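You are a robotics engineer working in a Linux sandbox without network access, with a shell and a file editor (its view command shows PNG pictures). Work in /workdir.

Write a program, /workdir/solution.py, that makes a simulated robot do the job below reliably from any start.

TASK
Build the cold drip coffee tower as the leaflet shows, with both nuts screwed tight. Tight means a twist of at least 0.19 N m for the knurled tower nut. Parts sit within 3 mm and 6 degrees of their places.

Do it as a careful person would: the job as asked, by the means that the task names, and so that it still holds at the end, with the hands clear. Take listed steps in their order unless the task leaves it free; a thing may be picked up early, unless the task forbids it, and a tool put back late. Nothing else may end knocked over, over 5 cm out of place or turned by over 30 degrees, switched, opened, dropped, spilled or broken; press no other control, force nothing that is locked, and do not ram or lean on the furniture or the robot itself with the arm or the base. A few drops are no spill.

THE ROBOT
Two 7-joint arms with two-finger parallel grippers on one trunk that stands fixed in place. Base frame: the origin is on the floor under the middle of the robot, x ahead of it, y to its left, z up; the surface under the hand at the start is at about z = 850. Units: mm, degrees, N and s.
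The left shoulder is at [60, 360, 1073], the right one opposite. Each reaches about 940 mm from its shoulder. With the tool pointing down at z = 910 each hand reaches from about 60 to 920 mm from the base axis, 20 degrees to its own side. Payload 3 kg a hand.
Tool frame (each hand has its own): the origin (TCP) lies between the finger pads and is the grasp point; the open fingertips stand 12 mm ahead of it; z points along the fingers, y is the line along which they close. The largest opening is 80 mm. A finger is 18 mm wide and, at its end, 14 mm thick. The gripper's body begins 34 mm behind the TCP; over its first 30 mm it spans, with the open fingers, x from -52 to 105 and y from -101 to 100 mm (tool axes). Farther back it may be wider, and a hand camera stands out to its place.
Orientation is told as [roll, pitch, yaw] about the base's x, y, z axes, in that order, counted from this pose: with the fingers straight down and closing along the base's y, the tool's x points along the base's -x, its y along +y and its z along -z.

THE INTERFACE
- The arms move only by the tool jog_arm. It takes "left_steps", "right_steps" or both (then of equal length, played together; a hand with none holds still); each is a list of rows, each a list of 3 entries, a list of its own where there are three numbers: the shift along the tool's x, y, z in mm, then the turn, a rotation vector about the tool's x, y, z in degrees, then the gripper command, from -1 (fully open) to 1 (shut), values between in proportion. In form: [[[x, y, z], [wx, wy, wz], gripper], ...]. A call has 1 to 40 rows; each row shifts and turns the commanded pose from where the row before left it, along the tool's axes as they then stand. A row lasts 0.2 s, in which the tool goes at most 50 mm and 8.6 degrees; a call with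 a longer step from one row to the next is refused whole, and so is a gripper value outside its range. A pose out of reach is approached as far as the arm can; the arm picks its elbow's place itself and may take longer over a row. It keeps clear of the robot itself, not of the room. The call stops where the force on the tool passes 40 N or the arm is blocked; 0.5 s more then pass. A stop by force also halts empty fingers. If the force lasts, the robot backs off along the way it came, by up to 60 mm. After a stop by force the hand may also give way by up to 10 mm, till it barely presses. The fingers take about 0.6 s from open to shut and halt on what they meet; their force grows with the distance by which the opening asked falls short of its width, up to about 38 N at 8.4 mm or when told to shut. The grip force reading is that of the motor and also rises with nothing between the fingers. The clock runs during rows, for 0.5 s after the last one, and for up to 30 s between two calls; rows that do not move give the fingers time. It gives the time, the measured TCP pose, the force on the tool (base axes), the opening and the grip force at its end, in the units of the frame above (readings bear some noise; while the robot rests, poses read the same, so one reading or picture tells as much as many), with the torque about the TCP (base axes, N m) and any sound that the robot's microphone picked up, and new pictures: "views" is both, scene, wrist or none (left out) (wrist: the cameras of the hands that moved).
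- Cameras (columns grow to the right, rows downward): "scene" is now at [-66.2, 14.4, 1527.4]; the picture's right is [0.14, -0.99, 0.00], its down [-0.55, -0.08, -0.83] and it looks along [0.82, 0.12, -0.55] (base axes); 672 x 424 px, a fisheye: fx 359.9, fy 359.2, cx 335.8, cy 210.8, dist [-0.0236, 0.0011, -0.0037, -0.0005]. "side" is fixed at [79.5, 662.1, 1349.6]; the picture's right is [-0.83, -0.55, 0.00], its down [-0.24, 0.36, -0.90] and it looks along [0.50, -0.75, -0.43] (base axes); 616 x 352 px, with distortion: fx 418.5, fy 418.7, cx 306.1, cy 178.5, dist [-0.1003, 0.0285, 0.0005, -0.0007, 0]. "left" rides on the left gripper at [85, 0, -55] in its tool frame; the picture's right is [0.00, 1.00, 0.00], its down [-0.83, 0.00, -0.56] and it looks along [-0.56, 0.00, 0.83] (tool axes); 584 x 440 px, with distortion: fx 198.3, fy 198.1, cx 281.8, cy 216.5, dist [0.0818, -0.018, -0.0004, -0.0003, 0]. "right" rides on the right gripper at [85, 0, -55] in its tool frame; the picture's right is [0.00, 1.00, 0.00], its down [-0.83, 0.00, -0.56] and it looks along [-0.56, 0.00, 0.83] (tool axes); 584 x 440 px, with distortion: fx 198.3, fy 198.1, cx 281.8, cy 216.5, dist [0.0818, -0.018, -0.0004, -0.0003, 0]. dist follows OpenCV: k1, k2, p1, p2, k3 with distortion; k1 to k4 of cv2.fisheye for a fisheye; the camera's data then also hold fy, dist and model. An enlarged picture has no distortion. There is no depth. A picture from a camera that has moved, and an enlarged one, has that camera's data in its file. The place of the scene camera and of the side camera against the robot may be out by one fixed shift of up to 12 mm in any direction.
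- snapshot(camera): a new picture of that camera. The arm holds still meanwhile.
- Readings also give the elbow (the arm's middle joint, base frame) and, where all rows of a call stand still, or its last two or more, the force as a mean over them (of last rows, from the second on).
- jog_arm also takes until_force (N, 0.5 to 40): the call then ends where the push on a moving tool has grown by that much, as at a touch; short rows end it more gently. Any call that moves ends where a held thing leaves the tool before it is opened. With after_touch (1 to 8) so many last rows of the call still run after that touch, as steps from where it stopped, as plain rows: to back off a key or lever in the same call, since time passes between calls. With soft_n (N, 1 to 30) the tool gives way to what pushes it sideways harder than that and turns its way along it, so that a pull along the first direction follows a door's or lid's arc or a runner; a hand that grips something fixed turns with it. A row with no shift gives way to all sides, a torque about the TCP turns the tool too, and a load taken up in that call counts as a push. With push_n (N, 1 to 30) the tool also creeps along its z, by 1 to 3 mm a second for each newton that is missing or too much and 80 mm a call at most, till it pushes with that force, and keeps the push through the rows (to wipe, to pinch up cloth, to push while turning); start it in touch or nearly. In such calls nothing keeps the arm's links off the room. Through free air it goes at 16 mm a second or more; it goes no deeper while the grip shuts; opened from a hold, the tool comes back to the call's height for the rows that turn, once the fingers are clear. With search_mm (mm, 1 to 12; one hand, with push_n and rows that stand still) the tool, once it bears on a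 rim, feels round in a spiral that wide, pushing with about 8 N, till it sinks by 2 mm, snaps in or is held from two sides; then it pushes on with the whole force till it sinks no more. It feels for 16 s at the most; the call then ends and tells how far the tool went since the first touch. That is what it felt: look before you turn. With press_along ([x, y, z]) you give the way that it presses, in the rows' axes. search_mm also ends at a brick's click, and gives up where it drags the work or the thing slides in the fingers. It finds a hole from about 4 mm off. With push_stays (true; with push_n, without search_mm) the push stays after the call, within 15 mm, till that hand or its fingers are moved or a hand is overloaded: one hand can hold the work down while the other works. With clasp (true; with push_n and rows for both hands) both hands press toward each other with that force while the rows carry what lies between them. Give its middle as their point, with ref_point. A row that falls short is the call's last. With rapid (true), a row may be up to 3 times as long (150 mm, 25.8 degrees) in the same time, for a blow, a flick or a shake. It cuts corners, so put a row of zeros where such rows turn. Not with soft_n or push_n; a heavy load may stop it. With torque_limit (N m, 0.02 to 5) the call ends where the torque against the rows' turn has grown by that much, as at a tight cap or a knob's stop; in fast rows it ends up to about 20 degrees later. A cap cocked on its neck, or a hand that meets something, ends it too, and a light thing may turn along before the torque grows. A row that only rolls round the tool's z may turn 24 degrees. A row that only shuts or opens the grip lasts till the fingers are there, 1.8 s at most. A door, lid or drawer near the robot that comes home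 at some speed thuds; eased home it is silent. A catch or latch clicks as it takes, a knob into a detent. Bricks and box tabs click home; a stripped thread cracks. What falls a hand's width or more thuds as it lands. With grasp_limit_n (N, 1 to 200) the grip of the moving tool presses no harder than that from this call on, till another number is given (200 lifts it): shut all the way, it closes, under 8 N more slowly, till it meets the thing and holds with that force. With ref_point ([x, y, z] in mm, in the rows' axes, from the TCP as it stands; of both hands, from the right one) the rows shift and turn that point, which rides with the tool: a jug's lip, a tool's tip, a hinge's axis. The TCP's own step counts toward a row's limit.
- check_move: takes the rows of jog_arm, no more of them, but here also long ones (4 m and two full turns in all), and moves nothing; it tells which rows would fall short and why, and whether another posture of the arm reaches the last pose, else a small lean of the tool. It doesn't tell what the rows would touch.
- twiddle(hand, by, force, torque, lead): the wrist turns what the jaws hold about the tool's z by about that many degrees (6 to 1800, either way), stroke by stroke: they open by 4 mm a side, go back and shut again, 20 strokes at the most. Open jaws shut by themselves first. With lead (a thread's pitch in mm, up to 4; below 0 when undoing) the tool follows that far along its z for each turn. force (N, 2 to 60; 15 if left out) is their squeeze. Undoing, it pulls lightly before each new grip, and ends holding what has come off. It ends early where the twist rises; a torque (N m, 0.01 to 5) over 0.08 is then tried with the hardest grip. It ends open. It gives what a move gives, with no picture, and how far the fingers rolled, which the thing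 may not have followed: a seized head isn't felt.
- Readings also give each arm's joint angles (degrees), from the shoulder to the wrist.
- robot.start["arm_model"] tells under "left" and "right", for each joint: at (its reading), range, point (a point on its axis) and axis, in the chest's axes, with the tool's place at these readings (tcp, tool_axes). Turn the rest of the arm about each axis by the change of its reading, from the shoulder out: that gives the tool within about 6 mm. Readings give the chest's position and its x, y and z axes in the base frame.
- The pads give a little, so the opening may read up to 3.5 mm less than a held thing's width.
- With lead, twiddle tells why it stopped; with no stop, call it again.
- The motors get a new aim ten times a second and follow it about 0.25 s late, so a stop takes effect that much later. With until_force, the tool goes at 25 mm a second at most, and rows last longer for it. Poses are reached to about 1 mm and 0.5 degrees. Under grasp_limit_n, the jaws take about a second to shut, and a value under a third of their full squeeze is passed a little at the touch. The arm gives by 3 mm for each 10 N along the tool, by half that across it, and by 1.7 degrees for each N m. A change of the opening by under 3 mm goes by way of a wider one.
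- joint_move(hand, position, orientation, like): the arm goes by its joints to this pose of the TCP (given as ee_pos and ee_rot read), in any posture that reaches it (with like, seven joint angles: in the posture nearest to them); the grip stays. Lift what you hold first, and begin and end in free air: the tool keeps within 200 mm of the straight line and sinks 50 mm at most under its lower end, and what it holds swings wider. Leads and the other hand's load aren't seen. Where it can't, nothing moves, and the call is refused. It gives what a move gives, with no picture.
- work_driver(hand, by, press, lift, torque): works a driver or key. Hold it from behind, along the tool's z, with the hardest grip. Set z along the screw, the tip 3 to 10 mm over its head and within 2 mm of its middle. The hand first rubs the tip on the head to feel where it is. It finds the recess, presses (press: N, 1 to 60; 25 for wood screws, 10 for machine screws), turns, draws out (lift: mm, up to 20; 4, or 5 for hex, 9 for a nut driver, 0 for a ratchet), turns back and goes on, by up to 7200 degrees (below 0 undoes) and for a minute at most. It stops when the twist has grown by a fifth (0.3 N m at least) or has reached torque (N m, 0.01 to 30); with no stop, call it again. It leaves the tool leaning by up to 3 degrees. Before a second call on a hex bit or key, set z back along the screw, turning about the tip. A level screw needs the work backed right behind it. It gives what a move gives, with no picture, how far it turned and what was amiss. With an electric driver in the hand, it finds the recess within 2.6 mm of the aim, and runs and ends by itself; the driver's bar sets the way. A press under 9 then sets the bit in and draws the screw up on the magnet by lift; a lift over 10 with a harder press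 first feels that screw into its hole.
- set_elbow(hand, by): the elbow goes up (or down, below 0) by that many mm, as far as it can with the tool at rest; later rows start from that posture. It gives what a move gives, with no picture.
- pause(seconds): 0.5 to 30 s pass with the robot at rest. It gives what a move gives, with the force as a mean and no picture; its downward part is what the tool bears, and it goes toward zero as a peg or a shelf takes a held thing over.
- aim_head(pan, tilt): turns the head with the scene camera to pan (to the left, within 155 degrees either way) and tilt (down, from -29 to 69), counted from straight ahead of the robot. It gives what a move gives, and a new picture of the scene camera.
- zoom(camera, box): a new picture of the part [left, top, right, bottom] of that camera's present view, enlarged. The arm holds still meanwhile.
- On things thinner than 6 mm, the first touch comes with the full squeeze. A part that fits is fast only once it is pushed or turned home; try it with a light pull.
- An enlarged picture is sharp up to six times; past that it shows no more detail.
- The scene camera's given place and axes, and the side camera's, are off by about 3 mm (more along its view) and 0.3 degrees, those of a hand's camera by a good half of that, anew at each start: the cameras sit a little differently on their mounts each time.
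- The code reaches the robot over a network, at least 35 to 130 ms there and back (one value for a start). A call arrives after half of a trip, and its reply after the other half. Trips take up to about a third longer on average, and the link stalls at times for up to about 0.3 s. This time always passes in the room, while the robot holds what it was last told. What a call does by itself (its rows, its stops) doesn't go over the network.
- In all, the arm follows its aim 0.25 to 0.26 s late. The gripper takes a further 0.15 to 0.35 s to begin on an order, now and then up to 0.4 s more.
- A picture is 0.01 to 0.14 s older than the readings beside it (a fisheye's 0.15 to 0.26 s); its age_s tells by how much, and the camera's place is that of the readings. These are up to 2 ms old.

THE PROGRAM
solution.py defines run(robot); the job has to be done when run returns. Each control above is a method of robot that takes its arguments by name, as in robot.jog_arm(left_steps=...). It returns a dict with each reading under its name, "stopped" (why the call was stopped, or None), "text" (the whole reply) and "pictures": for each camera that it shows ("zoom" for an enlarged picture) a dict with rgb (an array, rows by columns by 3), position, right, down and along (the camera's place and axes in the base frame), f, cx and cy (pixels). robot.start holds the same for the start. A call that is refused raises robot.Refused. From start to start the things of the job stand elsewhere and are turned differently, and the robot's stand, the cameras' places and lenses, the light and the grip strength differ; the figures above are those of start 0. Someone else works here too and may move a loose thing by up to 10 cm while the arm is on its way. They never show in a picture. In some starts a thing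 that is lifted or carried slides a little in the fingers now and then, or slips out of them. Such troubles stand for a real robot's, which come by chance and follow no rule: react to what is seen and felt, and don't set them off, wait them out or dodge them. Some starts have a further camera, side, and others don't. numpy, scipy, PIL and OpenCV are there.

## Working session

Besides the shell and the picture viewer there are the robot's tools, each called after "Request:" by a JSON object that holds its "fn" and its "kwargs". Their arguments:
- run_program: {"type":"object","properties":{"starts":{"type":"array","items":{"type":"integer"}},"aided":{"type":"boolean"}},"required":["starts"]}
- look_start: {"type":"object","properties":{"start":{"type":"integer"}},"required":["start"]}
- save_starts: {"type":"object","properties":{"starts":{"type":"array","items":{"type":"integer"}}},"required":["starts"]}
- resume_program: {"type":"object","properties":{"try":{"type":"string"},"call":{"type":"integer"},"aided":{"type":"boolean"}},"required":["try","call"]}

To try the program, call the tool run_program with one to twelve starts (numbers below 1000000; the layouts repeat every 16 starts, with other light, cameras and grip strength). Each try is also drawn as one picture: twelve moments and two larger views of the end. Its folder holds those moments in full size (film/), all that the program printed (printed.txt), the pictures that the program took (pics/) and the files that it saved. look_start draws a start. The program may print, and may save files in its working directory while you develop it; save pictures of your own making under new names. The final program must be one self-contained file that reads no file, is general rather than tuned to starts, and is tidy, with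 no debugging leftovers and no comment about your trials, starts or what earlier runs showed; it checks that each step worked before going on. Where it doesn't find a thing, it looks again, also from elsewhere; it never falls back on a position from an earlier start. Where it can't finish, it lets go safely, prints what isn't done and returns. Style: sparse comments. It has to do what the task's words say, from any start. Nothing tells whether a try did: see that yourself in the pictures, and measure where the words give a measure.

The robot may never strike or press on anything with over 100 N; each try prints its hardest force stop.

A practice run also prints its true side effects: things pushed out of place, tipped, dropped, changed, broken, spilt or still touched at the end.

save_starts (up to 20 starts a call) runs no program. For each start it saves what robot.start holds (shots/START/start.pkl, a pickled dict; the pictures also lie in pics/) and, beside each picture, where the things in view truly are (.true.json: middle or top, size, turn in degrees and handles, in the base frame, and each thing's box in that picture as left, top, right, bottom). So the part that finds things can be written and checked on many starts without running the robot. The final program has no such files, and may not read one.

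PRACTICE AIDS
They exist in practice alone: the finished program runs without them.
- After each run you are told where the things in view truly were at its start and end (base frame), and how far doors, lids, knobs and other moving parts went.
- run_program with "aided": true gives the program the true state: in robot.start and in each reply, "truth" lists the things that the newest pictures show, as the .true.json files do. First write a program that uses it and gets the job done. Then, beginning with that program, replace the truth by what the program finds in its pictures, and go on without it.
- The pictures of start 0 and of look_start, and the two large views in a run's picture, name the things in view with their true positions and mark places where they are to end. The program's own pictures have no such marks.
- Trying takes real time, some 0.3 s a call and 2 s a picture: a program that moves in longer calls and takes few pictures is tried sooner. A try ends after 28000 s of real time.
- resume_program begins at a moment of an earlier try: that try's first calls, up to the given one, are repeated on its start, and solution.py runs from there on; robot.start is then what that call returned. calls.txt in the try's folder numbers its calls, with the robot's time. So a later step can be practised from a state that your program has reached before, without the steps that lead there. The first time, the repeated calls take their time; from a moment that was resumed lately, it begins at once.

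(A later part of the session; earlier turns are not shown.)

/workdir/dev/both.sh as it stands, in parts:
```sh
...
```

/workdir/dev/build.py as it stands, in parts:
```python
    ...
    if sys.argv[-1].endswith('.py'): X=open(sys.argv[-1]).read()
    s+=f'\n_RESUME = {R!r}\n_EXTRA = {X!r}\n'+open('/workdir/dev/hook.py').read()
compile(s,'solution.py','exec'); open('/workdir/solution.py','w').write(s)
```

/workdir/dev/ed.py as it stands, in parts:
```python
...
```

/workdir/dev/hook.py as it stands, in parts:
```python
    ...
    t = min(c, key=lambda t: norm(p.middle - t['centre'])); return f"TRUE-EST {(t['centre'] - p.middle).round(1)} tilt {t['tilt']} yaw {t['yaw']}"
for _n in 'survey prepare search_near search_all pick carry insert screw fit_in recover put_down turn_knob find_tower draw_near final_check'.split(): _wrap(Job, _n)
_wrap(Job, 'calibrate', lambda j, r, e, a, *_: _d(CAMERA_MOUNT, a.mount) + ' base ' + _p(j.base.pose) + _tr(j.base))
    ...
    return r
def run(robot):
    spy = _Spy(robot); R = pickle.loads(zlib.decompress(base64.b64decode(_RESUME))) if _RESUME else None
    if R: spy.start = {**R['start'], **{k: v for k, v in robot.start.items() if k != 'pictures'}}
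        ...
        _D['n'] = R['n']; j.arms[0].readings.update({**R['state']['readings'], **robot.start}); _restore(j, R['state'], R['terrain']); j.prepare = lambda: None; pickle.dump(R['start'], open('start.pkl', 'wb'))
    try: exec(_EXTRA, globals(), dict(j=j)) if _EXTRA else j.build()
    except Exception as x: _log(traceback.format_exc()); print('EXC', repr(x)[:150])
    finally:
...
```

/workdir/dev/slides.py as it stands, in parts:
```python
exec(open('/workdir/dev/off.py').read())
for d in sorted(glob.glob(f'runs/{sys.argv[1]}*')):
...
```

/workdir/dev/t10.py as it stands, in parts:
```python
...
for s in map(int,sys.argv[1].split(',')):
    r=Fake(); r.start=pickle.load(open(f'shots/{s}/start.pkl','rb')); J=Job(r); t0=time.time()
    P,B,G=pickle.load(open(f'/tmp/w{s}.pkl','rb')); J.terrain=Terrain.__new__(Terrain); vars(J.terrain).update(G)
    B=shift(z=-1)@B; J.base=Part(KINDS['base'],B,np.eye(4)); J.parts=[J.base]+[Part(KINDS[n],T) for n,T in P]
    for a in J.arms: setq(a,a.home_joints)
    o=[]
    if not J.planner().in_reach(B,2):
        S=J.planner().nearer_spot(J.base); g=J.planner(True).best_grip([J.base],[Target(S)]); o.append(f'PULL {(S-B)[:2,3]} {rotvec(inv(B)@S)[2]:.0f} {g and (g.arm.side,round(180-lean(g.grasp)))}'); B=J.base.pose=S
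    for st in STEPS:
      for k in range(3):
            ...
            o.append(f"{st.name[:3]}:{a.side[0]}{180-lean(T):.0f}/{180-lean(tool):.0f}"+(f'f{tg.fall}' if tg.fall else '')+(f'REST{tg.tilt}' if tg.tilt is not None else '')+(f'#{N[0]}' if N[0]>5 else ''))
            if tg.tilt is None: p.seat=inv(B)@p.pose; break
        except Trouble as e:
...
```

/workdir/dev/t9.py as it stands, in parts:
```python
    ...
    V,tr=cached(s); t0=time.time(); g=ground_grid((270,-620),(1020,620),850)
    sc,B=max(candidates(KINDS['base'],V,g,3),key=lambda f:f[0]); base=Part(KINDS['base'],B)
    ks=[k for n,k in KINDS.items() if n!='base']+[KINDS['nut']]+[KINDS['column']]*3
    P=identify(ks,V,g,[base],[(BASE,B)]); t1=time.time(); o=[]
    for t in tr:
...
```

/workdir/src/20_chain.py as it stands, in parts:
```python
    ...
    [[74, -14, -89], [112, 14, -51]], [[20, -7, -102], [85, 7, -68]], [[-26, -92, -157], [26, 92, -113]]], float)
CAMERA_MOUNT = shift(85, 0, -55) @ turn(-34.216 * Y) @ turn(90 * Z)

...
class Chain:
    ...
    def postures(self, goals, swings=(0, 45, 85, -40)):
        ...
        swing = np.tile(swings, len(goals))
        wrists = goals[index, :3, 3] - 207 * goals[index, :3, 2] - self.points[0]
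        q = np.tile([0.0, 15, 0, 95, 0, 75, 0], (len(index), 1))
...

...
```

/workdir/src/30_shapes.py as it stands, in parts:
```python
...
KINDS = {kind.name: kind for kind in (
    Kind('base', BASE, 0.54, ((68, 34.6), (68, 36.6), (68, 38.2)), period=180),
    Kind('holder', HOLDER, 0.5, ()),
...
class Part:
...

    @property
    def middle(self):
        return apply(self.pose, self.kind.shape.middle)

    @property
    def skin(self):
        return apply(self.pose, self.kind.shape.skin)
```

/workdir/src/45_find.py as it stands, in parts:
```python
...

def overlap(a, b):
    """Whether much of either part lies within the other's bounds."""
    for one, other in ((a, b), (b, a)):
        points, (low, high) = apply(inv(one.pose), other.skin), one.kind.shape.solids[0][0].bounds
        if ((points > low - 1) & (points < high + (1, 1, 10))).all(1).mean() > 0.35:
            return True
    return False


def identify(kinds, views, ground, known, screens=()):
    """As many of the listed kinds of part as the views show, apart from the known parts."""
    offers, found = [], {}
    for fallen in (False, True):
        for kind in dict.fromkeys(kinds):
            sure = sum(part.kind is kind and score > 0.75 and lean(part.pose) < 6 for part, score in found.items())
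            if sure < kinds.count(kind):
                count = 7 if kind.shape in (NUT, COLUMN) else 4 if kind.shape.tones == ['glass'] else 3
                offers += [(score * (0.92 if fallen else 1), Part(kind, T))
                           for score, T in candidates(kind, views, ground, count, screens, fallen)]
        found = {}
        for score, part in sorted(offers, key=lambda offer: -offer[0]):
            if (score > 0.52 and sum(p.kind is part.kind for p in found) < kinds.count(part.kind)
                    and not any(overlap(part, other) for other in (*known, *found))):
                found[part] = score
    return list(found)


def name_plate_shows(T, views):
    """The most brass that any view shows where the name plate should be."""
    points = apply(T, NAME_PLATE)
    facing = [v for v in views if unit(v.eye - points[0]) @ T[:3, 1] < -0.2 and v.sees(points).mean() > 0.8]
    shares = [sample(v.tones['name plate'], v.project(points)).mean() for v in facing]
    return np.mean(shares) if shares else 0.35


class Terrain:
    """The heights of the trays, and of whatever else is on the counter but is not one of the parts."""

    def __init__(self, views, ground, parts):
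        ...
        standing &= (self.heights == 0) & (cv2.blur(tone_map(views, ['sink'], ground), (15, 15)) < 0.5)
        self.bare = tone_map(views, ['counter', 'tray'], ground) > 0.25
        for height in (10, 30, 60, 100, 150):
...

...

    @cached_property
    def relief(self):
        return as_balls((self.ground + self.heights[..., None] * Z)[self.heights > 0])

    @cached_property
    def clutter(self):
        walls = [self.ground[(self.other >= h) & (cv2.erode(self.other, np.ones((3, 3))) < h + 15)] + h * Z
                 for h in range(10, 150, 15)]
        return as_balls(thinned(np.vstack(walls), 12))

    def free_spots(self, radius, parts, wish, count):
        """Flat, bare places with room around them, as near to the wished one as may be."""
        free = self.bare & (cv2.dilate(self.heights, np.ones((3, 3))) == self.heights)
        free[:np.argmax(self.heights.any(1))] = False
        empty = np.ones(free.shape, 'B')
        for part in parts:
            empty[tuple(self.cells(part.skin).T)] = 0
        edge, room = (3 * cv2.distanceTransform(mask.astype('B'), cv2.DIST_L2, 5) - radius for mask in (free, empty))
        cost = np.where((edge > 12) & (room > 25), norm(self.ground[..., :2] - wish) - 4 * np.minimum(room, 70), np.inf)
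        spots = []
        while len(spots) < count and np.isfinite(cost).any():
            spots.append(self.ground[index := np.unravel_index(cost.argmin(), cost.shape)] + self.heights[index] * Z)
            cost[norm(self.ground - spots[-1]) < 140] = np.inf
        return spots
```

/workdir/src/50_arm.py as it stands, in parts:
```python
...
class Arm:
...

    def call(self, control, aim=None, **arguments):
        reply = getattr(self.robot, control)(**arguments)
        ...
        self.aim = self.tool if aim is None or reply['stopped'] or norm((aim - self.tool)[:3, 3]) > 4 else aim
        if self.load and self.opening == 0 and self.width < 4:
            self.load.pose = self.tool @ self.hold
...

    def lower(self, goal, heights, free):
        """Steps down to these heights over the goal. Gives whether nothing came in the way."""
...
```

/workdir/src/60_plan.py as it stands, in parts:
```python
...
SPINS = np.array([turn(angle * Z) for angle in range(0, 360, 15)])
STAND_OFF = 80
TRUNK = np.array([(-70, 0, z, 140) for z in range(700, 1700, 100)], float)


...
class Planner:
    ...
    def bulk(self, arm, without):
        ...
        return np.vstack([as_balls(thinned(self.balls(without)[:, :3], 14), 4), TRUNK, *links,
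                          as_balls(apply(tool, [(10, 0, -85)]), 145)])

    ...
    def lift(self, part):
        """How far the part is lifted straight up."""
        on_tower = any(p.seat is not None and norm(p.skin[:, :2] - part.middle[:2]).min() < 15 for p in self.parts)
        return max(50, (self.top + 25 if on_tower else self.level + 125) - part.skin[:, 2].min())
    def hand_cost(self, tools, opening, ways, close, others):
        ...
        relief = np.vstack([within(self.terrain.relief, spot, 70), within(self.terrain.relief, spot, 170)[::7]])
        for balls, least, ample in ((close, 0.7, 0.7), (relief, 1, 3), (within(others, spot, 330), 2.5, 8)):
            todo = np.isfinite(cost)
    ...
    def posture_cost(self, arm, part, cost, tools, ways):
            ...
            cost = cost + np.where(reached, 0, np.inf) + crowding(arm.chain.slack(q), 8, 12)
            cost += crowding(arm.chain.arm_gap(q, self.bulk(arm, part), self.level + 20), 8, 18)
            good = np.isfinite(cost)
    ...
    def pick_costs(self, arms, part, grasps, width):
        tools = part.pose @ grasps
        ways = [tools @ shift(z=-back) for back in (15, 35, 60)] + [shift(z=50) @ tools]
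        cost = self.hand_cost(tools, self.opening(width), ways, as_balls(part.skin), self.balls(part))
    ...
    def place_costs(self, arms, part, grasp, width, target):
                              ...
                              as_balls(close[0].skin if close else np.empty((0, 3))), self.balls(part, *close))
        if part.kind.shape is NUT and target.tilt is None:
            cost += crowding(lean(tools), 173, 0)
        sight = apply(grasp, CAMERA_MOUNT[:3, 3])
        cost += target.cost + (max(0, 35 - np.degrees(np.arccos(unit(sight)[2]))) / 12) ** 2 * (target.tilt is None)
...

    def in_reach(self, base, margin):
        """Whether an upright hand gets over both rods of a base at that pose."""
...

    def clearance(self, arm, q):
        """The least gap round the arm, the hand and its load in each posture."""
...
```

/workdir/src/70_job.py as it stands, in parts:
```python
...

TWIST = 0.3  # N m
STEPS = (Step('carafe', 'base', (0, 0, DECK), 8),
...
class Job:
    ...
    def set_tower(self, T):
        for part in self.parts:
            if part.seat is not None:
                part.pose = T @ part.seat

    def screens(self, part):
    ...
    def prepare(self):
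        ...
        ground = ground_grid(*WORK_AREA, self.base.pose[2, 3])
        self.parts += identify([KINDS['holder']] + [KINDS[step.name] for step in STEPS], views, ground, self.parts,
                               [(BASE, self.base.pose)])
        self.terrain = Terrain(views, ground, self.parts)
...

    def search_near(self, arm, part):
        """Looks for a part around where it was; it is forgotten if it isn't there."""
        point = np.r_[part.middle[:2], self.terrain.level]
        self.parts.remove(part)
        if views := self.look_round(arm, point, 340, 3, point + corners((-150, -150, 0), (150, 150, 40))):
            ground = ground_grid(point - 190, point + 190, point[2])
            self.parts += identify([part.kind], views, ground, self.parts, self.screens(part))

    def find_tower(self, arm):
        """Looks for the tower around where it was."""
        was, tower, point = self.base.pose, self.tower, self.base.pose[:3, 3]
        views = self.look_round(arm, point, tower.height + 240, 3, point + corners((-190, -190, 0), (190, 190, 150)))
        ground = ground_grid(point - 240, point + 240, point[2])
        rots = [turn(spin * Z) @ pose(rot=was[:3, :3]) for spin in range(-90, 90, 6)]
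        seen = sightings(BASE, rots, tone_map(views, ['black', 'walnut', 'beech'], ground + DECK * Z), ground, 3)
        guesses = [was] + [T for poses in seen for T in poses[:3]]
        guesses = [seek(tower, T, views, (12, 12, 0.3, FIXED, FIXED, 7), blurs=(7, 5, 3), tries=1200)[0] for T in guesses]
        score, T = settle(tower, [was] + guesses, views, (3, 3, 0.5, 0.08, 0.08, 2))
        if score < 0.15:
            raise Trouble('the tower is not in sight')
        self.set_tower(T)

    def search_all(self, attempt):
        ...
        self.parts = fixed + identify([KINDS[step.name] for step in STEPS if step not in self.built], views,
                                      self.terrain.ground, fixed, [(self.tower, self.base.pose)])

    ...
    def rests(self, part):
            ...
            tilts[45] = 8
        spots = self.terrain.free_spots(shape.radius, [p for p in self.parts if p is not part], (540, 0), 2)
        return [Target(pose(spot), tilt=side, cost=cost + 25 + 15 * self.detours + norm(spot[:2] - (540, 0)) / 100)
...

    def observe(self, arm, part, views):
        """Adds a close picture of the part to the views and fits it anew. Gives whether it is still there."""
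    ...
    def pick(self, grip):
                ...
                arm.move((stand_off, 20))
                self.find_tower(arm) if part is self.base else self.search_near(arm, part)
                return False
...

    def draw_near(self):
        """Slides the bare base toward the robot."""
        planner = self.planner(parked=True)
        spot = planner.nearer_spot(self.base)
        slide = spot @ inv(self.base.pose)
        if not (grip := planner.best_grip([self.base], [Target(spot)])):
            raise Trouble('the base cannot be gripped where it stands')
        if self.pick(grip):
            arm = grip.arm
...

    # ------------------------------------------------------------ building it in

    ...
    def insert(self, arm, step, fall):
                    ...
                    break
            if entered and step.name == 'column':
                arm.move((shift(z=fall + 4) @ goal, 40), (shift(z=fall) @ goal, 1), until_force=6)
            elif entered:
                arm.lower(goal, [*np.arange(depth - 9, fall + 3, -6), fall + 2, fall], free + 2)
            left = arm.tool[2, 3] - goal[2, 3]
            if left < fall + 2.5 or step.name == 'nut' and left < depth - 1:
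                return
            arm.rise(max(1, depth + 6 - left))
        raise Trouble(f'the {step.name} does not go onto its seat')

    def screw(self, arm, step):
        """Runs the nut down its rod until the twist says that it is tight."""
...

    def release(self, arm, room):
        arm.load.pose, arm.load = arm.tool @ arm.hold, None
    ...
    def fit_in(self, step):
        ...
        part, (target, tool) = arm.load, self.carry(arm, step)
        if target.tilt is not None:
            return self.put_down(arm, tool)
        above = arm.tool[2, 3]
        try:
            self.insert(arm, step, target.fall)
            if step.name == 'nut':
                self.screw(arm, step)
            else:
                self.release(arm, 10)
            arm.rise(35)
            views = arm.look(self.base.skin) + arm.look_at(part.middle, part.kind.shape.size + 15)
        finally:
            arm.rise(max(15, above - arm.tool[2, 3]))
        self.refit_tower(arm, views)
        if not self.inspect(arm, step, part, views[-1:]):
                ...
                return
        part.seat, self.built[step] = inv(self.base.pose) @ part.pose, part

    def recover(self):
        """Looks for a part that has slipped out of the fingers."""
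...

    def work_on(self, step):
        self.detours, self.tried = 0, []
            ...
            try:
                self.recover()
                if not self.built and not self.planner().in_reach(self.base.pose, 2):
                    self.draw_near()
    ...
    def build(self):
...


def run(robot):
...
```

View /workdir/pics/s.png

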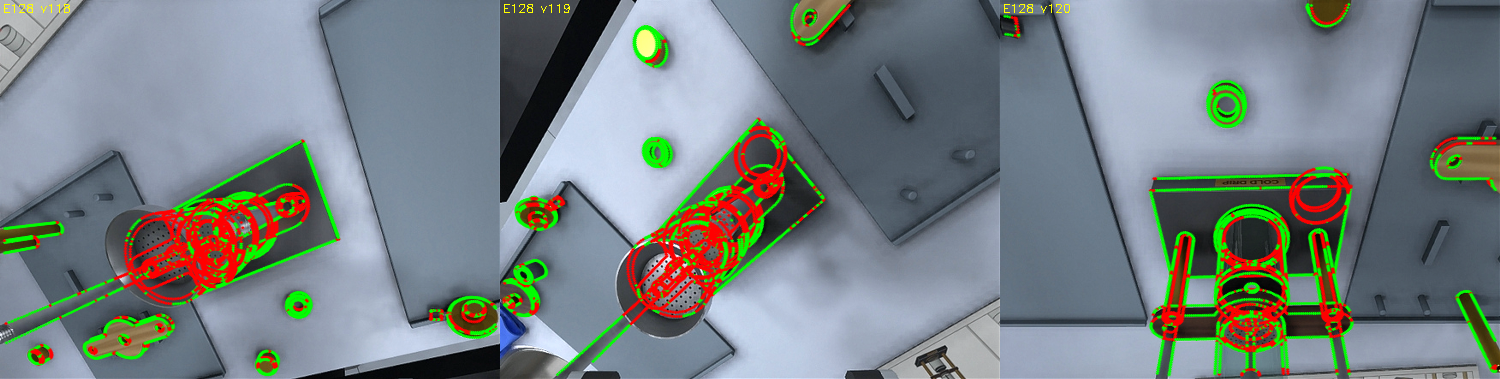

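```bash
cd /workdir; for s in 3 6; do grep -E " twidd" runs/019_start$s/log.txt | sed -E 's/ +/ /g; s/,//g; s/ T \[[^]]*\]//' | cut -c1-170; done; grep TEXT runs/019_start3/log.txt | tail -2 | cut -c1-500; grep -o -h -E "(sound|heard|thud|click)[^|]{0,80}" runs/019_start*/calls.txt runs/019_start*/log.txt | sort | uniq -c | head; sed -n 341p runs/019_start5/calls.txt
```

```text
 466 682.5 . twidd r 0 {'by': 1800} [682.2 -61.1 1113.7] [0.3 0.2 -81.1] F [0.1 -0.5 0.2] w 40.6 
 468 748.0 . twidd r 0 {'by': 1800} [681.9 -61.4 1109.8] [-0.1 -0.1 -71.6] F [-0.4 -0.5 -0.8] w 40.6 
 470 829.9 . twidd r 0 {'by': 1800} [681.5 -64.2 1108.1] [0.0 -0.2 104.4] F [-1.0 0.8 -0.3] w 40.0 the twist at the wrist rose to the torque asked for 
 501 933.0 . twidd l 0 {'by': 1800} [558.2 -60.0 1113.6] [-0.4 0.1 130.6] F [0.0 0.3 0.9] w 40.9 
 503 998.8 . twidd l 0 {'by': 1800} [557.8 -59.8 1111.0] [-0.1 0.2 119.3] F [0.9 0.4 -0.1] w 40.9 
 505 1046.7 . twidd l 0 {'by': 1800} [557.5 -59.8 1109.7] [0.0 0.4 -119.8] F [-0.2 -0.7 0.3] w 40.0 the twist at the wrist rose to the torque asked for 
 508 753.2 . twidd l 0 {'by': 1800} [586.0 -11.8 1113.8] [-0.5 0.0 130.9] F [-0.1 -0.2 0.3] w 40.6 
 510 819.3 . twidd l 0 {'by': 1800} [586.0 -11.5 1110.6] [0.0 -0.1 129.3] F [0.5 -0.2 0.4] w 40.6 
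 512 859.7 . twidd l 0 {'by': 1800} [585.4 -10.8 1110.3] [-0.2 0.1 -136.5] F [0.6 0.2 -1.1] w 39.9 the twist at the wrist rose to the torque asked for 
 557 995.6 . twidd r 0 {'by': 1800} [709.7 -8.4 1114.7] [0.1 -0.2 -79.9] F [0.2 0.6 -0.4] w 39.3 
 559 1061.3 . twidd r 0 {'by': 1800} [709.8 -8.7 1112.0] [0.1 -0.1 -71.0] F [0.6 0.1 -0.5] w 39.3 
 561 1112.2 . twidd r 0 {'by': 1800} [709.9 -9.0 1110.5] [0.0 0.0 88.6] F [0.4 -1.1 -0.1] w 39.2 the twist at the wrist rose to the torque asked for 
 503  998.8    TEXT [('stopped', None), ('t', 998.8), ('fingers rolled', 910.0), ('strokes', 6)] t: 998.8 | left_ee_pos: [557.8, -59.8, 1111.0] | left_ee_rot: [-0.1, 0.2, 119.3] | left_ft_force: [0.9, 0.4, -0.1] | left_mean force: [-0.16, -0.03, -0.15] | left_ft_torque: [0.02, 0.03, -0.03] | left_width: 40.9 | left_grasp_force: 0.0 | left_joint angles: [6.5, 21.2, 40.2, 89.7, -14.1, 74.0, -191.9] | left_elbow: [227.0, 289.1, 1344.5] | right_ee_pos: [360.2, -480.0, 1290.0] | right_ee_rot: [0.0, 0
 505 1046.7    TEXT [('stopped', 'the twist at the wrist rose to the torque asked for'), ('t', 1046.7), ('fingers rolled', 236.0), ('strokes', 5)] t: 1046.7 | left_ee_pos: [557.5, -59.8, 1109.7] | left_ee_rot: [0.0, 0.4, -119.8] | left_ft_force: [-0.2, -0.7, 0.3] | left_mean force: [0.14, -0.05, 0.12] | left_ft_torque: [-0.02, -0.02, 0.0] | left_width: 40.0 | left_grasp_force: 0.0 | left_joint angles: [18.5, 18.7, 25.7, 89.8, -8.7, 73.5, -74.4] | left_elbow: [212.7, 272.6, 1350.6] | right_ee_pos
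341 483.3 s joint_move
```

```bash
cd /workdir; python3 - <<'E'
exec(open('/workdir/dev/off.py').read())
ims=[]
for s in range(16):
    S=pickle.load(open(f'shots/{s}/start.pkl','rb'))
    if 'side' in S['pictures']: p=S['pictures']['side']; im=cv2.resize(p['rgb'],(370,211),interpolation=cv2.INTER_AREA); cv2.putText(im,str(s),(4,20),0,.6,(255,255,0),2); ims.append(im)
grid(ims,4)
E
```

```text
(no output)
```

View /workdir/pics/s.png

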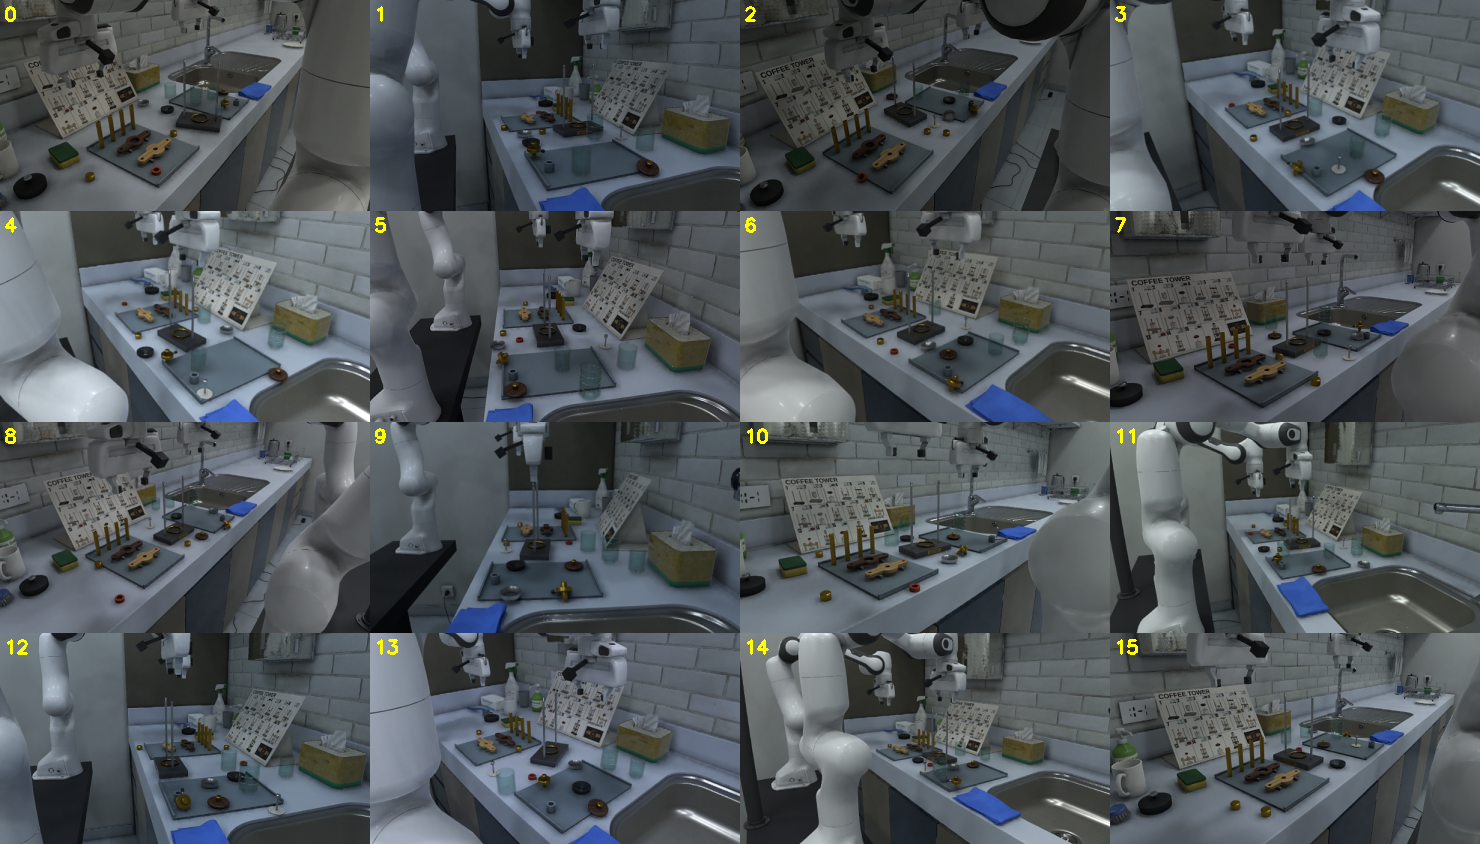

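```bash
cd /workdir; python3 - <<'E'
exec(open('dev/ed.py').read())
sub('45',('def overlap(','def name_plate_shows'),'''def overlap(a, b):
    """Whether much of either part lies within the other's bounds."""
    for one, other in ((a, b), (b, a)):
        points, (low, high) = apply(inv(one.pose), other.skin), one.kind.shape.solids[0][0].bounds
        if ((points > low - 1) & (points < high + (1, 1, 10))).all(1).mean() > 0.35:
            return True
    return False


def possible(part, known):
    """Whether there is room for the part there, given the known parts, of which the base is the first."""
    skin, tower = part.skin, [p for p in known if p.seat is not None]
    own = apply(inv(known[0].pose), skin)
    sunk = (np.abs(own) < (82, 47, DECK - 3)).all(1) | (own[:, 2] < -5)
    touching = cKDTree(np.vstack([p.skin for p in tower])).query(skin)[0] < 3.2
    return sunk.mean() < 0.05 and touching.mean() < 0.55 and not any(overlap(part, p) for p in known if p not in tower)


def identify(kinds, views, grounds, known, screens=()):
    """As many of the listed kinds of part as the views show, apart from the known parts."""
    offers, found = [], {}
    for fallen in (False, True):
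        for kind in dict.fromkeys(kinds):
            sure = sum(part.kind is kind and score > 0.75 and lean(part.pose) < 6 for part, score in found.items())
            if sure < kinds.count(kind):
                count = 7 if kind.shape in (NUT, COLUMN) else 4 if kind.shape.tones == ['glass'] else 3
                offers += [(score * (0.92 if fallen else 1), Part(kind, T)) for ground in grounds for score, T
                           in candidates(kind, views, ground, count if ground is grounds[0] else 1, screens, fallen)]
        found = {}
        for score, part in sorted(offers, key=lambda offer: -offer[0]):
            if (score > 0.52 and sum(p.kind is part.kind for p in found) < kinds.count(part.kind)
                    and possible(part, [*known, *found])):
                found[part] = score
    return list(found)


''',"    def free_spots(",'''    @cached_property
    def backdrop(self):
        """The leaning leaflet (the widest thing at the back), the tall things beside it and the wall behind them."""
        xs, ys = self.ground[:, 0, 0], self.ground[0, :, 1]
        things = cv2.morphologyEx(((self.other > 0) & (xs[:, None] > 650)).astype('B'), cv2.MORPH_CLOSE, np.ones((1, 11)))
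        things[-1, :3] = 1
        _, labels, stats, _ = cv2.connectedComponentsWithStats(things)
        leaflet = labels == 1 + stats[1:, cv2.CC_STAT_WIDTH].argmax()
        feet = np.where(leaflet, xs[:, None], np.inf).min(0)
        wall = np.median(feet[leaflet.any(0)]) + 105
        fronts = np.where((self.other > 100) & ~leaflet & (xs[:, None] > wall - 165), xs[:, None], np.inf).min(0)
        balls = []
        for y, height in itertools.product(range(-800, 801, 24), range(10, 640, 24)):
            near = np.abs(ys - y) < 15
            x = min((feet[near] + height / 2).min(initial=wall), fronts[near].min(initial=wall) if height < 250 else wall)
            balls += [(deeper + 15, y, self.level + height, 17) for deeper in np.arange(x, wall + 1, 40)]
        return np.array(balls)

    def free_spots(''')
sub('60',"""                          as_balls(apply(tool, [(10, 0, -85)]), 145)])""","""                          as_balls(apply(tool, [(10, 0, -85)]), 145), *([self.terrain.backdrop] if self.terrain else [])])""",
"""        for balls, least, ample in ((close, 0.7, 0.7), (relief, 1, 3), (within(others, spot, 330), 2.5, 8)):""",
"""        for balls, least, ample in ((close, 0.7, 0.7), (relief, 1, 3), (within(others, spot, 330), 2.5, 8),
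                                    (within(self.terrain.backdrop, spot, 400), 6, 18)):""",
"for back in (15, 35, 60)]","for back in (15, 40, STAND_OFF)]",
"self.bulk(arm, part), self.level + 20), 8, 18)","self.bulk(arm, part if part.seat is None else None), self.level + 20), 8, 18)",
("    def in_reach(","    def clearance("),'''    def spare_reach(self, base):
        """How much further an upright hand would get than over the farther rod of a base at that pose."""
        overs = apply(base, [(x, 0, ROD_TOP + 46 + WRIST[1]) for x in (ROD_X, -ROD_X)])
        spans = np.array([overs - arm.chain.points[1] for arm in self.arms])
        return SPAN - np.hypot(norm(spans[..., :2]) - WRIST[0], spans[..., 2]).min(0).max()

    def nearer_spot(self, base):
        """The handiest pose within reach to which the base can be slid without meeting anything."""
        things = np.vstack([self.balls(base), self.terrain.relief, self.terrain.clutter])
        things, spots = within(things, base.middle, 250)[:, :3], []
        for x, y, yaw in itertools.product(range(-96, 1, 6), range(-66, 67, 6), range(-24, 25, 6)):
            spot = shift(x, y) @ base.pose @ turn(yaw * Z)
            if (spare := self.spare_reach(spot)) > 2:
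                gaps = [(np.abs(apply(inv(blend(base.pose, spot, s)), things)[:, :2]) - (85, 50)).max(1).min(initial=99)
                        for s in (0, 0.33, 0.67, 1)]
                if min(gaps[1:]) >= min(gaps[0], 4):
                    spots.append((norm(np.array([x, y, 0.5 * yaw])) - 2 * min(spare, 7), spot))
        if not spots:
            raise Trouble('the base is out of reach and cannot be drawn nearer')
        return min(spots, key=lambda option: option[0])[1]

    def base_grip(self, base):
        grips = []
        for (width, height), pitch in itertools.product(base.kind.grips, range(-45, 46, 15)):
            grasps = SPINS @ shift(z=height) @ turn(pitch * Y) @ DOWN @ shift(z=-3)
            for arm, (cost, joints) in zip(self.arms, self.pick_costs(self.arms, base, grasps, width)):
                grips.append((cost.min() + height, Grip(arm, base, grasps[cost.argmin()], width, joints[cost.argmin()])))
        cost, grip = min(grips, key=lambda option: option[0])
        if cost == np.inf:
            raise Trouble('the base cannot be gripped where it stands')
        return grip

''',
"""        on_tower = any(""","""        if part.seat is not None:
            return 50
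        on_tower = any(""")
sub('20',"CAMERA_MOUNT =","WRIST = 88, 207  # beside and behind the TCP\nSPAN = 712  # from shoulder to wrist, with the elbow nearly stretched\nCAMERA_MOUNT =","- 207 * goals","- WRIST[1] * goals")
sub('50',"self.opening == 0 and self.width < 4:","self.opening == 0 and (self.width < 4 or 'left the tool' in str(reply['stopped'])):",
"    def lower(self",'''    def glide(self, goal):
        """Keeps to the straight line more closely than rows do."""
        start, count = self.aim, 1 + int(norm((goal - self.aim)[:3, 3]) / 18)
        for i in range(count):
            self.reach(blend(start, goal, (i + 1) / count))

    def lower(self''')
sub('70',"views, ground, self.parts,\n                               [(BASE","views, [ground], self.parts,\n                               [(BASE",
("    def search_near(","    def find_tower"),'''    def search_near(self, arm, part):
        """Looks for a part around where it was; it is forgotten if it isn't there."""
        point = np.r_[part.middle[:2], self.terrain.level]
        self.parts.remove(part)
        if views := self.look_round(arm, point, 340, 3, point + corners((-150, -150, 0), (150, 150, 40))):
            ground = ground_grid(point - 190, point + 190, point[2])
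            self.parts += identify([part.kind], views, [ground], self.parts, self.screens(part))

    def search_tower(self, arm, step):
        """Looks for a missing part on its seat and on the rest of the tower."""
        part = Part(KINDS[step.name], self.seats(step)[0].pose)
        self.parts.append(part)
        foot, top = self.base.pose[:3, 3], max(ROD_TOP, part.skin[:, 2].max() - self.terrain.level)
        spots = apply(self.base.pose, corners((-100, -70, 0), (100, 70, top)))
        views = self.look_round(arm, foot + 0.6 * top * Z, 0.4 * top + 190, 4, spots)
        if self.refit_tower(arm, views) and self.inspect(arm, step, part, views):
            return self.accept(step, part)
        self.parts.remove(part)
        floors = [ground_grid(foot - 130, foot + 130, foot[2] + height) for height in np.arange(DECK, top, 16)]
        self.parts += identify([part.kind], views, floors, self.parts, self.screens(part))

''',"self.terrain.ground, fixed,","[self.terrain.ground], fixed,",
("        spot = planner.nearer_spot(self.base)\n","        if self.pick(grip):"),"""        slide, grip = planner.nearer_spot(self.base) @ inv(self.base.pose), planner.base_grip(self.base)
""",
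("            if entered and step.name == 'column':","        raise Trouble(f'the {step.name} does not go"),"""            if entered:
                stride = 16 if step.name == 'column' else 6
                arm.lower(goal, [*np.arange(depth - 9, fall + 3, -stride), fall + 2, fall], free + 2)
            left = arm.tool[2, 3] - goal[2, 3]
            if left < fall + 2.5 or step.name == 'nut' and left < depth - 1:
                return
            arm.glide(shift(z=max(1, depth + 6 - left)) @ arm.aim)
""",
"""        part.seat, self.built[step] = inv(self.base.pose) @ part.pose, part
""","""        self.accept(step, part)

    def accept(self, step, part):
        part.seat, self.built[step] = inv(self.base.pose) @ part.pose, part
""",
("    def recover(self):","    def work_on"),'''    def recover(self, step):
        """Looks for a part that has slipped out of the fingers."""
        for arm in self.arms:
            if part := arm.lost:
                arm.lost, count = None, len(self.parts)
                by_tower = norm((part.middle - self.base.middle)[:2]) < 170
                if by_tower:
                    arm.grip(min(part.kind.grips[0][0], 30))
                    arm.rise(max(15, self.planner().top + 60 - arm.tool[2, 3]))
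                    self.parts.remove(part)
                    self.search_tower(arm, step)
                if not by_tower or len(self.parts) < count:
                    self.search_near(arm, part)

''',"self.recover()","self.recover(step)",
"""        self.parts.remove(part)
        if views := self.look_round(arm, point, 340""","""        self.parts = [p for p in self.parts if p is not part]
        if views := self.look_round(arm, point, 340""",
"TWIST = 0.3 ","TWIST = 0.28 ",
("def run(robot):",None),'''    def let_go(self):
        for arm in self.arms:
            with suppress(Trouble):
                if arm.load and (found := (planner := self.planner()).best_release(arm, arm.width + 1, self.rests(arm.load))):
                    target, tool, joints = found
                    planner.travel(arm, shift(z=planner.entry(target)) @ tool, joints)
                    self.put_down(arm, tool)
                self.park(arm)


def run(robot):
    job = Job(robot)
    try:
        job.build()
    except (Trouble, robot.Refused) as trouble:
        print(f'Stopped: {trouble}. Not built in:', ', '.join(step.name for step in STEPS if step not in job.built))
    job.let_go()
''',"""            self.work_on(step)
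        for arm in self.arms:
            self.park(arm)

""","""            self.work_on(step)
""")
sub('dev/hook.py','search_near search_all','search_near search_tower search_all',"else j.build()\n","else _run(j)\n","def run(robot):\n","""def _run(j):
    try: j.build()
    except Trouble as t: print('STOPPED', t)
    j.let_go()
def run(robot):
""")
sub('dev/t9.py',"Part(KINDS['base'],B)","Part(KINDS['base'],B,np.eye(4))","identify(ks,V,g,","identify(ks,V,[g],")
sub('dev/t10.py',"not J.planner().in_reach(B,2)","J.planner().spare_reach(B)<0","best_grip([J.base],[Target(S)])","base_grip(J.base)","    o=[]\n","    o=[f'spare {J.planner().spare_reach(B):.0f} wall {J.terrain.backdrop[:,0].max():.0f}']\n")
sub('70',"not self.planner().in_reach(self.base.pose, 2)","self.planner().spare_reach(self.base.pose) < 0")
E
time bash dev/both.sh dev/t10.py | cut -c1-330
```

```text
0 26s spare 136 wall 999 car:r45/45 fun:r45/45#7 col:r60/60 col:r60/60 dar:l1/0 gro:r0/0 fil:r0/0f21 spr:r15/15 col:l0/0 col:l0/0 pal:l1/0 nut:l0/0 nut:l0/0 val:r2/0 bun:l0/0 tan:r0/0 lid:r13/0
1 28s spare 26 wall 996 car:l45/45#6 fun:l0/0 col:l60/60 col:l60/60 dar:l1/0 gro:r0/0 fil:r15/15f25 spr:r0/0 col:l15/15 col:l0/0 pal:l1/0 nut:l0/0 nut:r0/0 val:l3/0 bun:l0/0 tan:r0/0 lid:r16/0
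Traceback (most recent call last):
  File "/workdir/dev/t10.py", line 18, in <module>
    S=J.planner().nearer_spot(J.base); g=J.planner(True).base_grip(J.base); o.append(f'PULL {(S-B)[:2,3]} {rotvec(inv(B)@S)[2]:.0f} {g and (g.arm.side,round(180-lean(g.grasp)))}'); B=J.base.pose=S
                                         ~~~~~~~~~~~~~~~~~~~~~~~~~^^^^^^^^
  File "/workdir/src/60_plan.py", line 213, in base_grip
    raise Trouble('the base cannot be gripped where it stands')
Trouble: the base cannot be gripped where it stands
7 30s spare 87 wall 987 car:r45/45 fun:r0/0 col:l60/60 col:r60/60#7 dar:l1/0 gro:l0/0 fil:l0/0f21 spr:l0/0 col:l0/0 col:l15/15 pal:l1/0 nut:r0/0 nut:l19/15REST30#6 nut:l18/15REST0 nut:l0/0 val:r1/0 bun:l15/15 tan:r0/0 lid:r45/45
8 33s spare 85 wall 1095 car:r45/45 fun:r0/0 col:l60/60 col:l75/75#7 dar:l1/0 gro:r45/45 fil:l15/15f25 spr:r0/0 col:l15/15 col:l15/15 pal:l1/0 nut:l0/0 nut:l18/0 val:l42/24REST66 val:r36/30 bun:l0/0 tan:r0/0 lid:r0/0
9 32s spare 84 wall 1098 car:r45/45 fun:r0/0 col:l60/60 col:r60/60#7 dar:l1/0 gro:r79/75#6 fil:l0/0f21 spr:r15/15 col:l0/0 col:l15/15 pal:l1/0 nut:l0/0 nut:l35/0 val:r24/15 bun:l30/30 tan:r30/30 lid:r0/0
10 25s spare 71 wall 1047 car:l45/45#7 fun:r45/45#6 col:l60/60 col:l75/75#7 dar:l1/0 gro:r45/45 fil:r0/0f21 spr:r0/0 col:l15/15 col:l15/15 pal:l1/0 nut:l0/0 nut:l15/15REST0 nut:l0/0 val:l39/15 bun:l0/0 tan:r0/0 lid:r15/15
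12 22s spare 194 wall 1050 car:r0/0 fun:r0/0 col:r60/60 col:r60/60 dar:l1/0 gro:r15/15 fil:r0/0f21 spr:r0/0 col:l0/0 col:l0/0 pal:l0/0 nut:r0/0 nut:l0/0 val:r6/60 bun:r15/15 tan:r0/0 lid:r0/0
13 23s spare 46 wall 1002 car:l0/0 fun:l0/0 col:l60/60 col:l60/60 dar:l1/0 gro:r0/0 fil:r0/0f21 spr:r0/0 col:l15/15 col:l0/0 pal:l1/0 nut:l0/0 nut:l0/0 val:l1/0 bun:l0/0 tan:r4/0 lid:r1/15#6
real	2m46.345s
user	3m45.802s
sys	0m0.385s
```

```bash
cd /workdir; cp -r src keep/src_pull; python3 - <<'E'
exec(open('dev/ed.py').read())
sub('20',"WRIST = 88, 207  # beside and behind the TCP\nSPAN = 712  # from shoulder to wrist, with the elbow nearly stretched\n","","- WRIST[1] * goals","- 207 * goals")
sub('30',"((68, 34.6), (68, 36.6), (68, 38.2)), period","(), period")
sub('60',"""        if part.seat is not None:
            return 50
""","","self.bulk(arm, part if part.seat is None else None)","self.bulk(arm, part)",
"""        if part.kind.shape is NUT and target.tilt is None:
            cost += crowding(lean(tools), 173, 0)
""","",
"STAND_OFF = 80\n","STAND_OFF = 80\nSTROKE = 100  # how far a slanted hand turns a nut at a time\n",
("    def spare_reach(","    def clearance("),'''    def turning_grip(self, nut):
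        """A grip on the nut with room to turn it; a slanted one only if no upright hand gets there."""
        for pitch in (0, 20, -20, 35, -35):
            grasps = SPINS @ shift(z=17) @ turn(pitch * Y) @ DOWN
            tools, grips = nut.pose @ grasps, []
            ways = [shift(z=32) @ tools] + [nut.pose @ turn(a * STROKE * Z) @ grasps for a in (-0.5, -0.25, 0.25, 0.5)]
            room = self.hand_cost(tools, 40, ways, as_balls(nut.skin), self.balls(nut))
            for arm in self.arms:
                cost, joints = self.posture_cost(arm, nut, room, tools, ways)
                grips.append((cost.min(), Grip(arm, nut, grasps[cost.argmin()], 2 * NUT.radius, joints[cost.argmin()])))
            cost, grip = min(grips, key=lambda option: option[0])
            if cost < np.inf:
                return grip
        raise Trouble('the nut is out of reach for turning')

''')
sub('50',"""    def call(self""",'''    @property
    def twist(self):
        """The torque on the tool about the vertical."""
        return self.readings[self.side + '_ft_torque'][2]

    def call(self''')
sub('70',("    def draw_near(self):","    # ------------------------------------------------------------ building it in"),"",
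"self.find_tower(arm) if part is self.base else self.search_near(arm, part)","self.search_near(arm, part)",
"""                if not self.built and self.planner().spare_reach(self.base.pose) < 0:
                    self.draw_near()
                elif any(""","                if any(",
("    def screw(self","    def release(self"),'''    def stroke(self, arm, nut, grasp):
        """Turns the nut a little with a slanted hand. Gives whether it came tight."""
        angle = STROKE / 2
        arm.move((nut @ turn(angle * Z) @ grasp, 10))
        arm.reach(nut @ turn(angle * Z) @ grasp)
        free = arm.twist
        arm.grip(0)
        while angle > -STROKE / 2 and (twist := arm.twist - free) < TWIST:
            angle -= 10 if twist < 0.1 else 2.5
            arm.reach(nut @ turn(angle * Z) @ grasp)
        arm.grip(40)
        return twist >= TWIST

    def screw(self, step, nut):
        """Runs the nut down its rod until the twist says that it is tight. Gives the arm that did it."""
        seat = self.seats(step)[0].pose
        play = nut.pose[2, 3] - seat[2, 3]
        nut.pose = shift(z=play) @ seat
        grip = self.planner(parked=True).turning_grip(nut)
        arm, grasp = grip.arm, grip.grasp
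        self.take_over(arm)
        self.venture = arm, nut.pose @ grasp
        self.planner().travel(arm, shift(z=32) @ nut.pose @ grasp, grip.joints)
        arm.grip(40)
        turns = 0
        while turns < 16:
            self.refit_tower(arm, arm.look(self.base.skin))
            nut.pose = shift(z=max(0, play - PITCH * turns)) @ self.seats(step)[0].pose
            if lean(grasp) > 179:
                arm.glide(pose(apply(nut.pose, grasp[:3, 3]), (align(arm.tool[:3, 2], -Z) @ arm.tool)[:3, :3]))
                reply = arm.call('twiddle', hand=arm.side, by=1800, force=15, torque=TWIST, lead=PITCH)
                tight, turned = 'rose' in str(reply['stopped']), max(abs(reply['fingers rolled']), 700)
            else:
                arm.glide(pose(apply(nut.pose, grasp[:3, 3]), arm.aim[:3, :3]))
                tight, turned = self.stroke(arm, nut.pose, grasp), STROKE
            if tight:
                return arm
            turns += turned / 360
        arm.rise(40)
        raise Trouble('the nut does not come tight')

''',
"""            if step.name == 'nut':
                self.screw(arm, step)
            else:
                self.release(arm, 10)
            arm.rise(35)
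""","""            self.release(arm, 10)
            if step.name == 'nut':
                arm.rise(32)
                arm = self.screw(step, part)
            arm.rise(35)
""","TWIST = 0.28  # N m\n","TWIST, PITCH = 0.28, 1  # of the nuts: N m, and mm a turn\n")
sub('dev/t10.py',("    o=[f'spare","    for st in STEPS"),"    o=[]\n","            if tg.tilt is None: p.seat","            if tg.tilt is None and st.name=='nut': p.pose=shift(z=6)@tg.pose; g=J.planner(True).turning_grip(p); o.append(f'({g.arm.side[0]}{180-lean(g.grasp):.0f})')\n            if tg.tilt is not None and len(sys.argv)>2: print(p.pose[:3,3],heading(p.pose[:3,0]))\n            if tg.tilt is None: p.seat")
E
grep TEXT runs/019_start*/log.txt | grep -o "rolled', [0-9.]*), ('strokes', [0-9]*" | tr -d "a-z'(),"| paste - - - ; export OMP_NUM_THREADS=1; python3 dev/t10.py 2 v & python3 dev/t10.py 3,5 v; wait
```

```text
 940.0  6	 910.0  6	 390.0  5
 970.0  6	 890.0  6	 426.0  5
 980.0  6	 890.0  6	 544.0  9
 1050.0  7	 910.0  6	 236.0  5
 1050.0  7	 900.0  6	 272.0  4
 1090.0  7	 900.0  6	 272.0  4
 1130.0  7	 900.0  6	 261.0  4
 980.0  6	 890.0  6	 375.0  5
[ 720. -221.  858.] 59.99999999999999
3 36s car:l45/45 fun:r15/15REST0 fun:r0/0 col:r60/60 col:l60/60 dar:l1/0 gro:r0/0 fil:r0/0f21 spr:r8/15 col:l0/0 col:l15/15 pal:l0/0 nut:l0/0 (l0) nut:l15/15 (r0) val:r27/0 bun:l0/0 tan:r15/15 lid:r0/0
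[561. 490. 850.] 119.99999999999999
[561. 490. 850.] 119.99999999999999
[561. 490. 850.] 119.99999999999999
2 39s car:r65/75 fun:r0/0 col:l60/60 col:l60/60 dar:l1/0REST0 dar:l0/0REST0 dar:l0/0REST0 gro:r0/0 fil:r0/0f21#6 spr:r8/15 col:l15/15 col:l30/30 pal:l15/15 nut:l0/0 (l0) nut:r15/15 (r20) val:r25/15 bun:l11/15 tan:l15/15 lid:r30/30
5 32s car:r0/0 fun:r45/45 col:r60/60 col:r60/60 dar:l0/0 gro:r0/0 fil:r0/0f21 spr:l0/0 col:l0/0 col:l0/0 pal:r3/0 nut:l0/0 (l0) nut:l15/15 (r0) val:r37/15 bun:l0/0 tan:r15/15 lid:r30/30
```

```bash
cd /workdir; python3 - <<'E'
exec(open('dev/ed.py').read())
sub('45',("    def free_spots(",None),'''    def free_spots(self, radius, parts, wish, count):
        """Flat, bare places with room around them, each with its cost; wish gives a cost for any point."""
        free = self.bare & (cv2.dilate(self.heights, np.ones((3, 3))) == self.heights)
        free[:np.argmax(self.heights.any(1))] = False
        empty = np.ones(free.shape, 'B')
        for part in parts:
            empty[tuple(self.cells(part.skin).T)] = 0
        edge, room = (3 * cv2.distanceTransform(mask.astype('B'), cv2.DIST_L2, 5) - radius for mask in (free, empty))
        cost = np.where((edge > 12) & (room > 22), wish(self.ground) + np.maximum(80 - room, 0) / 10, np.inf)
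        spots = []
        while len(spots) < count and np.isfinite(cost).any():
            index = np.unravel_index(cost.argmin(), cost.shape)
            spots.append((self.ground[index] + self.heights[index] * Z, cost[index]))
            cost[norm(self.ground - self.ground[index]) < 70] = np.inf
        return spots

    def even(self, points):
        cells = tuple(self.cells(points).T)
        return np.ptp(self.heights[cells]) == 0 and not self.other[cells].any()

''',"self.bare = tone_map(views, ['counter', 'tray'], ground) > 0.25","self.bare = (tone_map(views, ['counter', 'tray'], ground) > 0.25) | (self.heights == TRAY)")
sub('60',"""        sight = apply(grasp""","""        if target.tilt is not None:
            others, skin = cKDTree(self.balls(part)[:, :2]), thinned(part.kind.shape.skin, 6)
            for i, T in enumerate(tools @ inv(grasp)):
                cost[i] += crowding(others.query(apply(T, skin)[:, :2])[0].min() * self.terrain.even(apply(T, skin)), 6, 12)
        sight = apply(grasp""")
sub('70',("        spots = self.terrain.free_spots(","    def observe"),'''
        def stretch(points):
            far = np.max([norm((points - arm.chain.points[1])[..., :2]) for arm in self.arms], 0)
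            return (np.maximum(np.abs(far - 650) - 60, 0) / 35) ** 2

        spots = self.terrain.free_spots(min(shape.radius, 35), [p for p in self.parts if p is not part], stretch, 4)
        return [Target(pose(spot), tilt=side, cost=cost + more + 24 + 15 * self.detours)
                for spot, more in spots for tilt, cost in tilts.items() for side in {tilt, -tilt}]

''',"0.28, 1  #","0.28, 1.25  #")
E
time bash dev/both.sh dev/t10.py v | sed -E 's/ [a-z]{3}:[lr][0-9]+\/[0-9]+(f[0-9]+)?(#[0-9]+)?\b//g'
```

```text
0 30s (l0) (l0)
1 31s (l0) (r0)
[ 624. -176.  858.] 15.000000000000002
2 39s dar:l1/0REST0 (l0) (r20)
[ 525. -221.  858.] 135.0
3 34s fun:r15/15REST0#6 (l0) (r0)
4 25s (r0) (l0)
5 31s (l0) (r0)
6 31s (r0) (l0)
7 32s (l0) (r0)
[ 572.09 -152.89  866.29] 31.267795850102114
8 37s (l0) (l0) val:l42/24REST66
9 36s (l0) (l0)
10 29s (l0) (l0)
12 28s (l0) (l0)
13 29s (l0) (l0)
real	3m41.615s
user	6m49.106s
sys	0m0.509s
```

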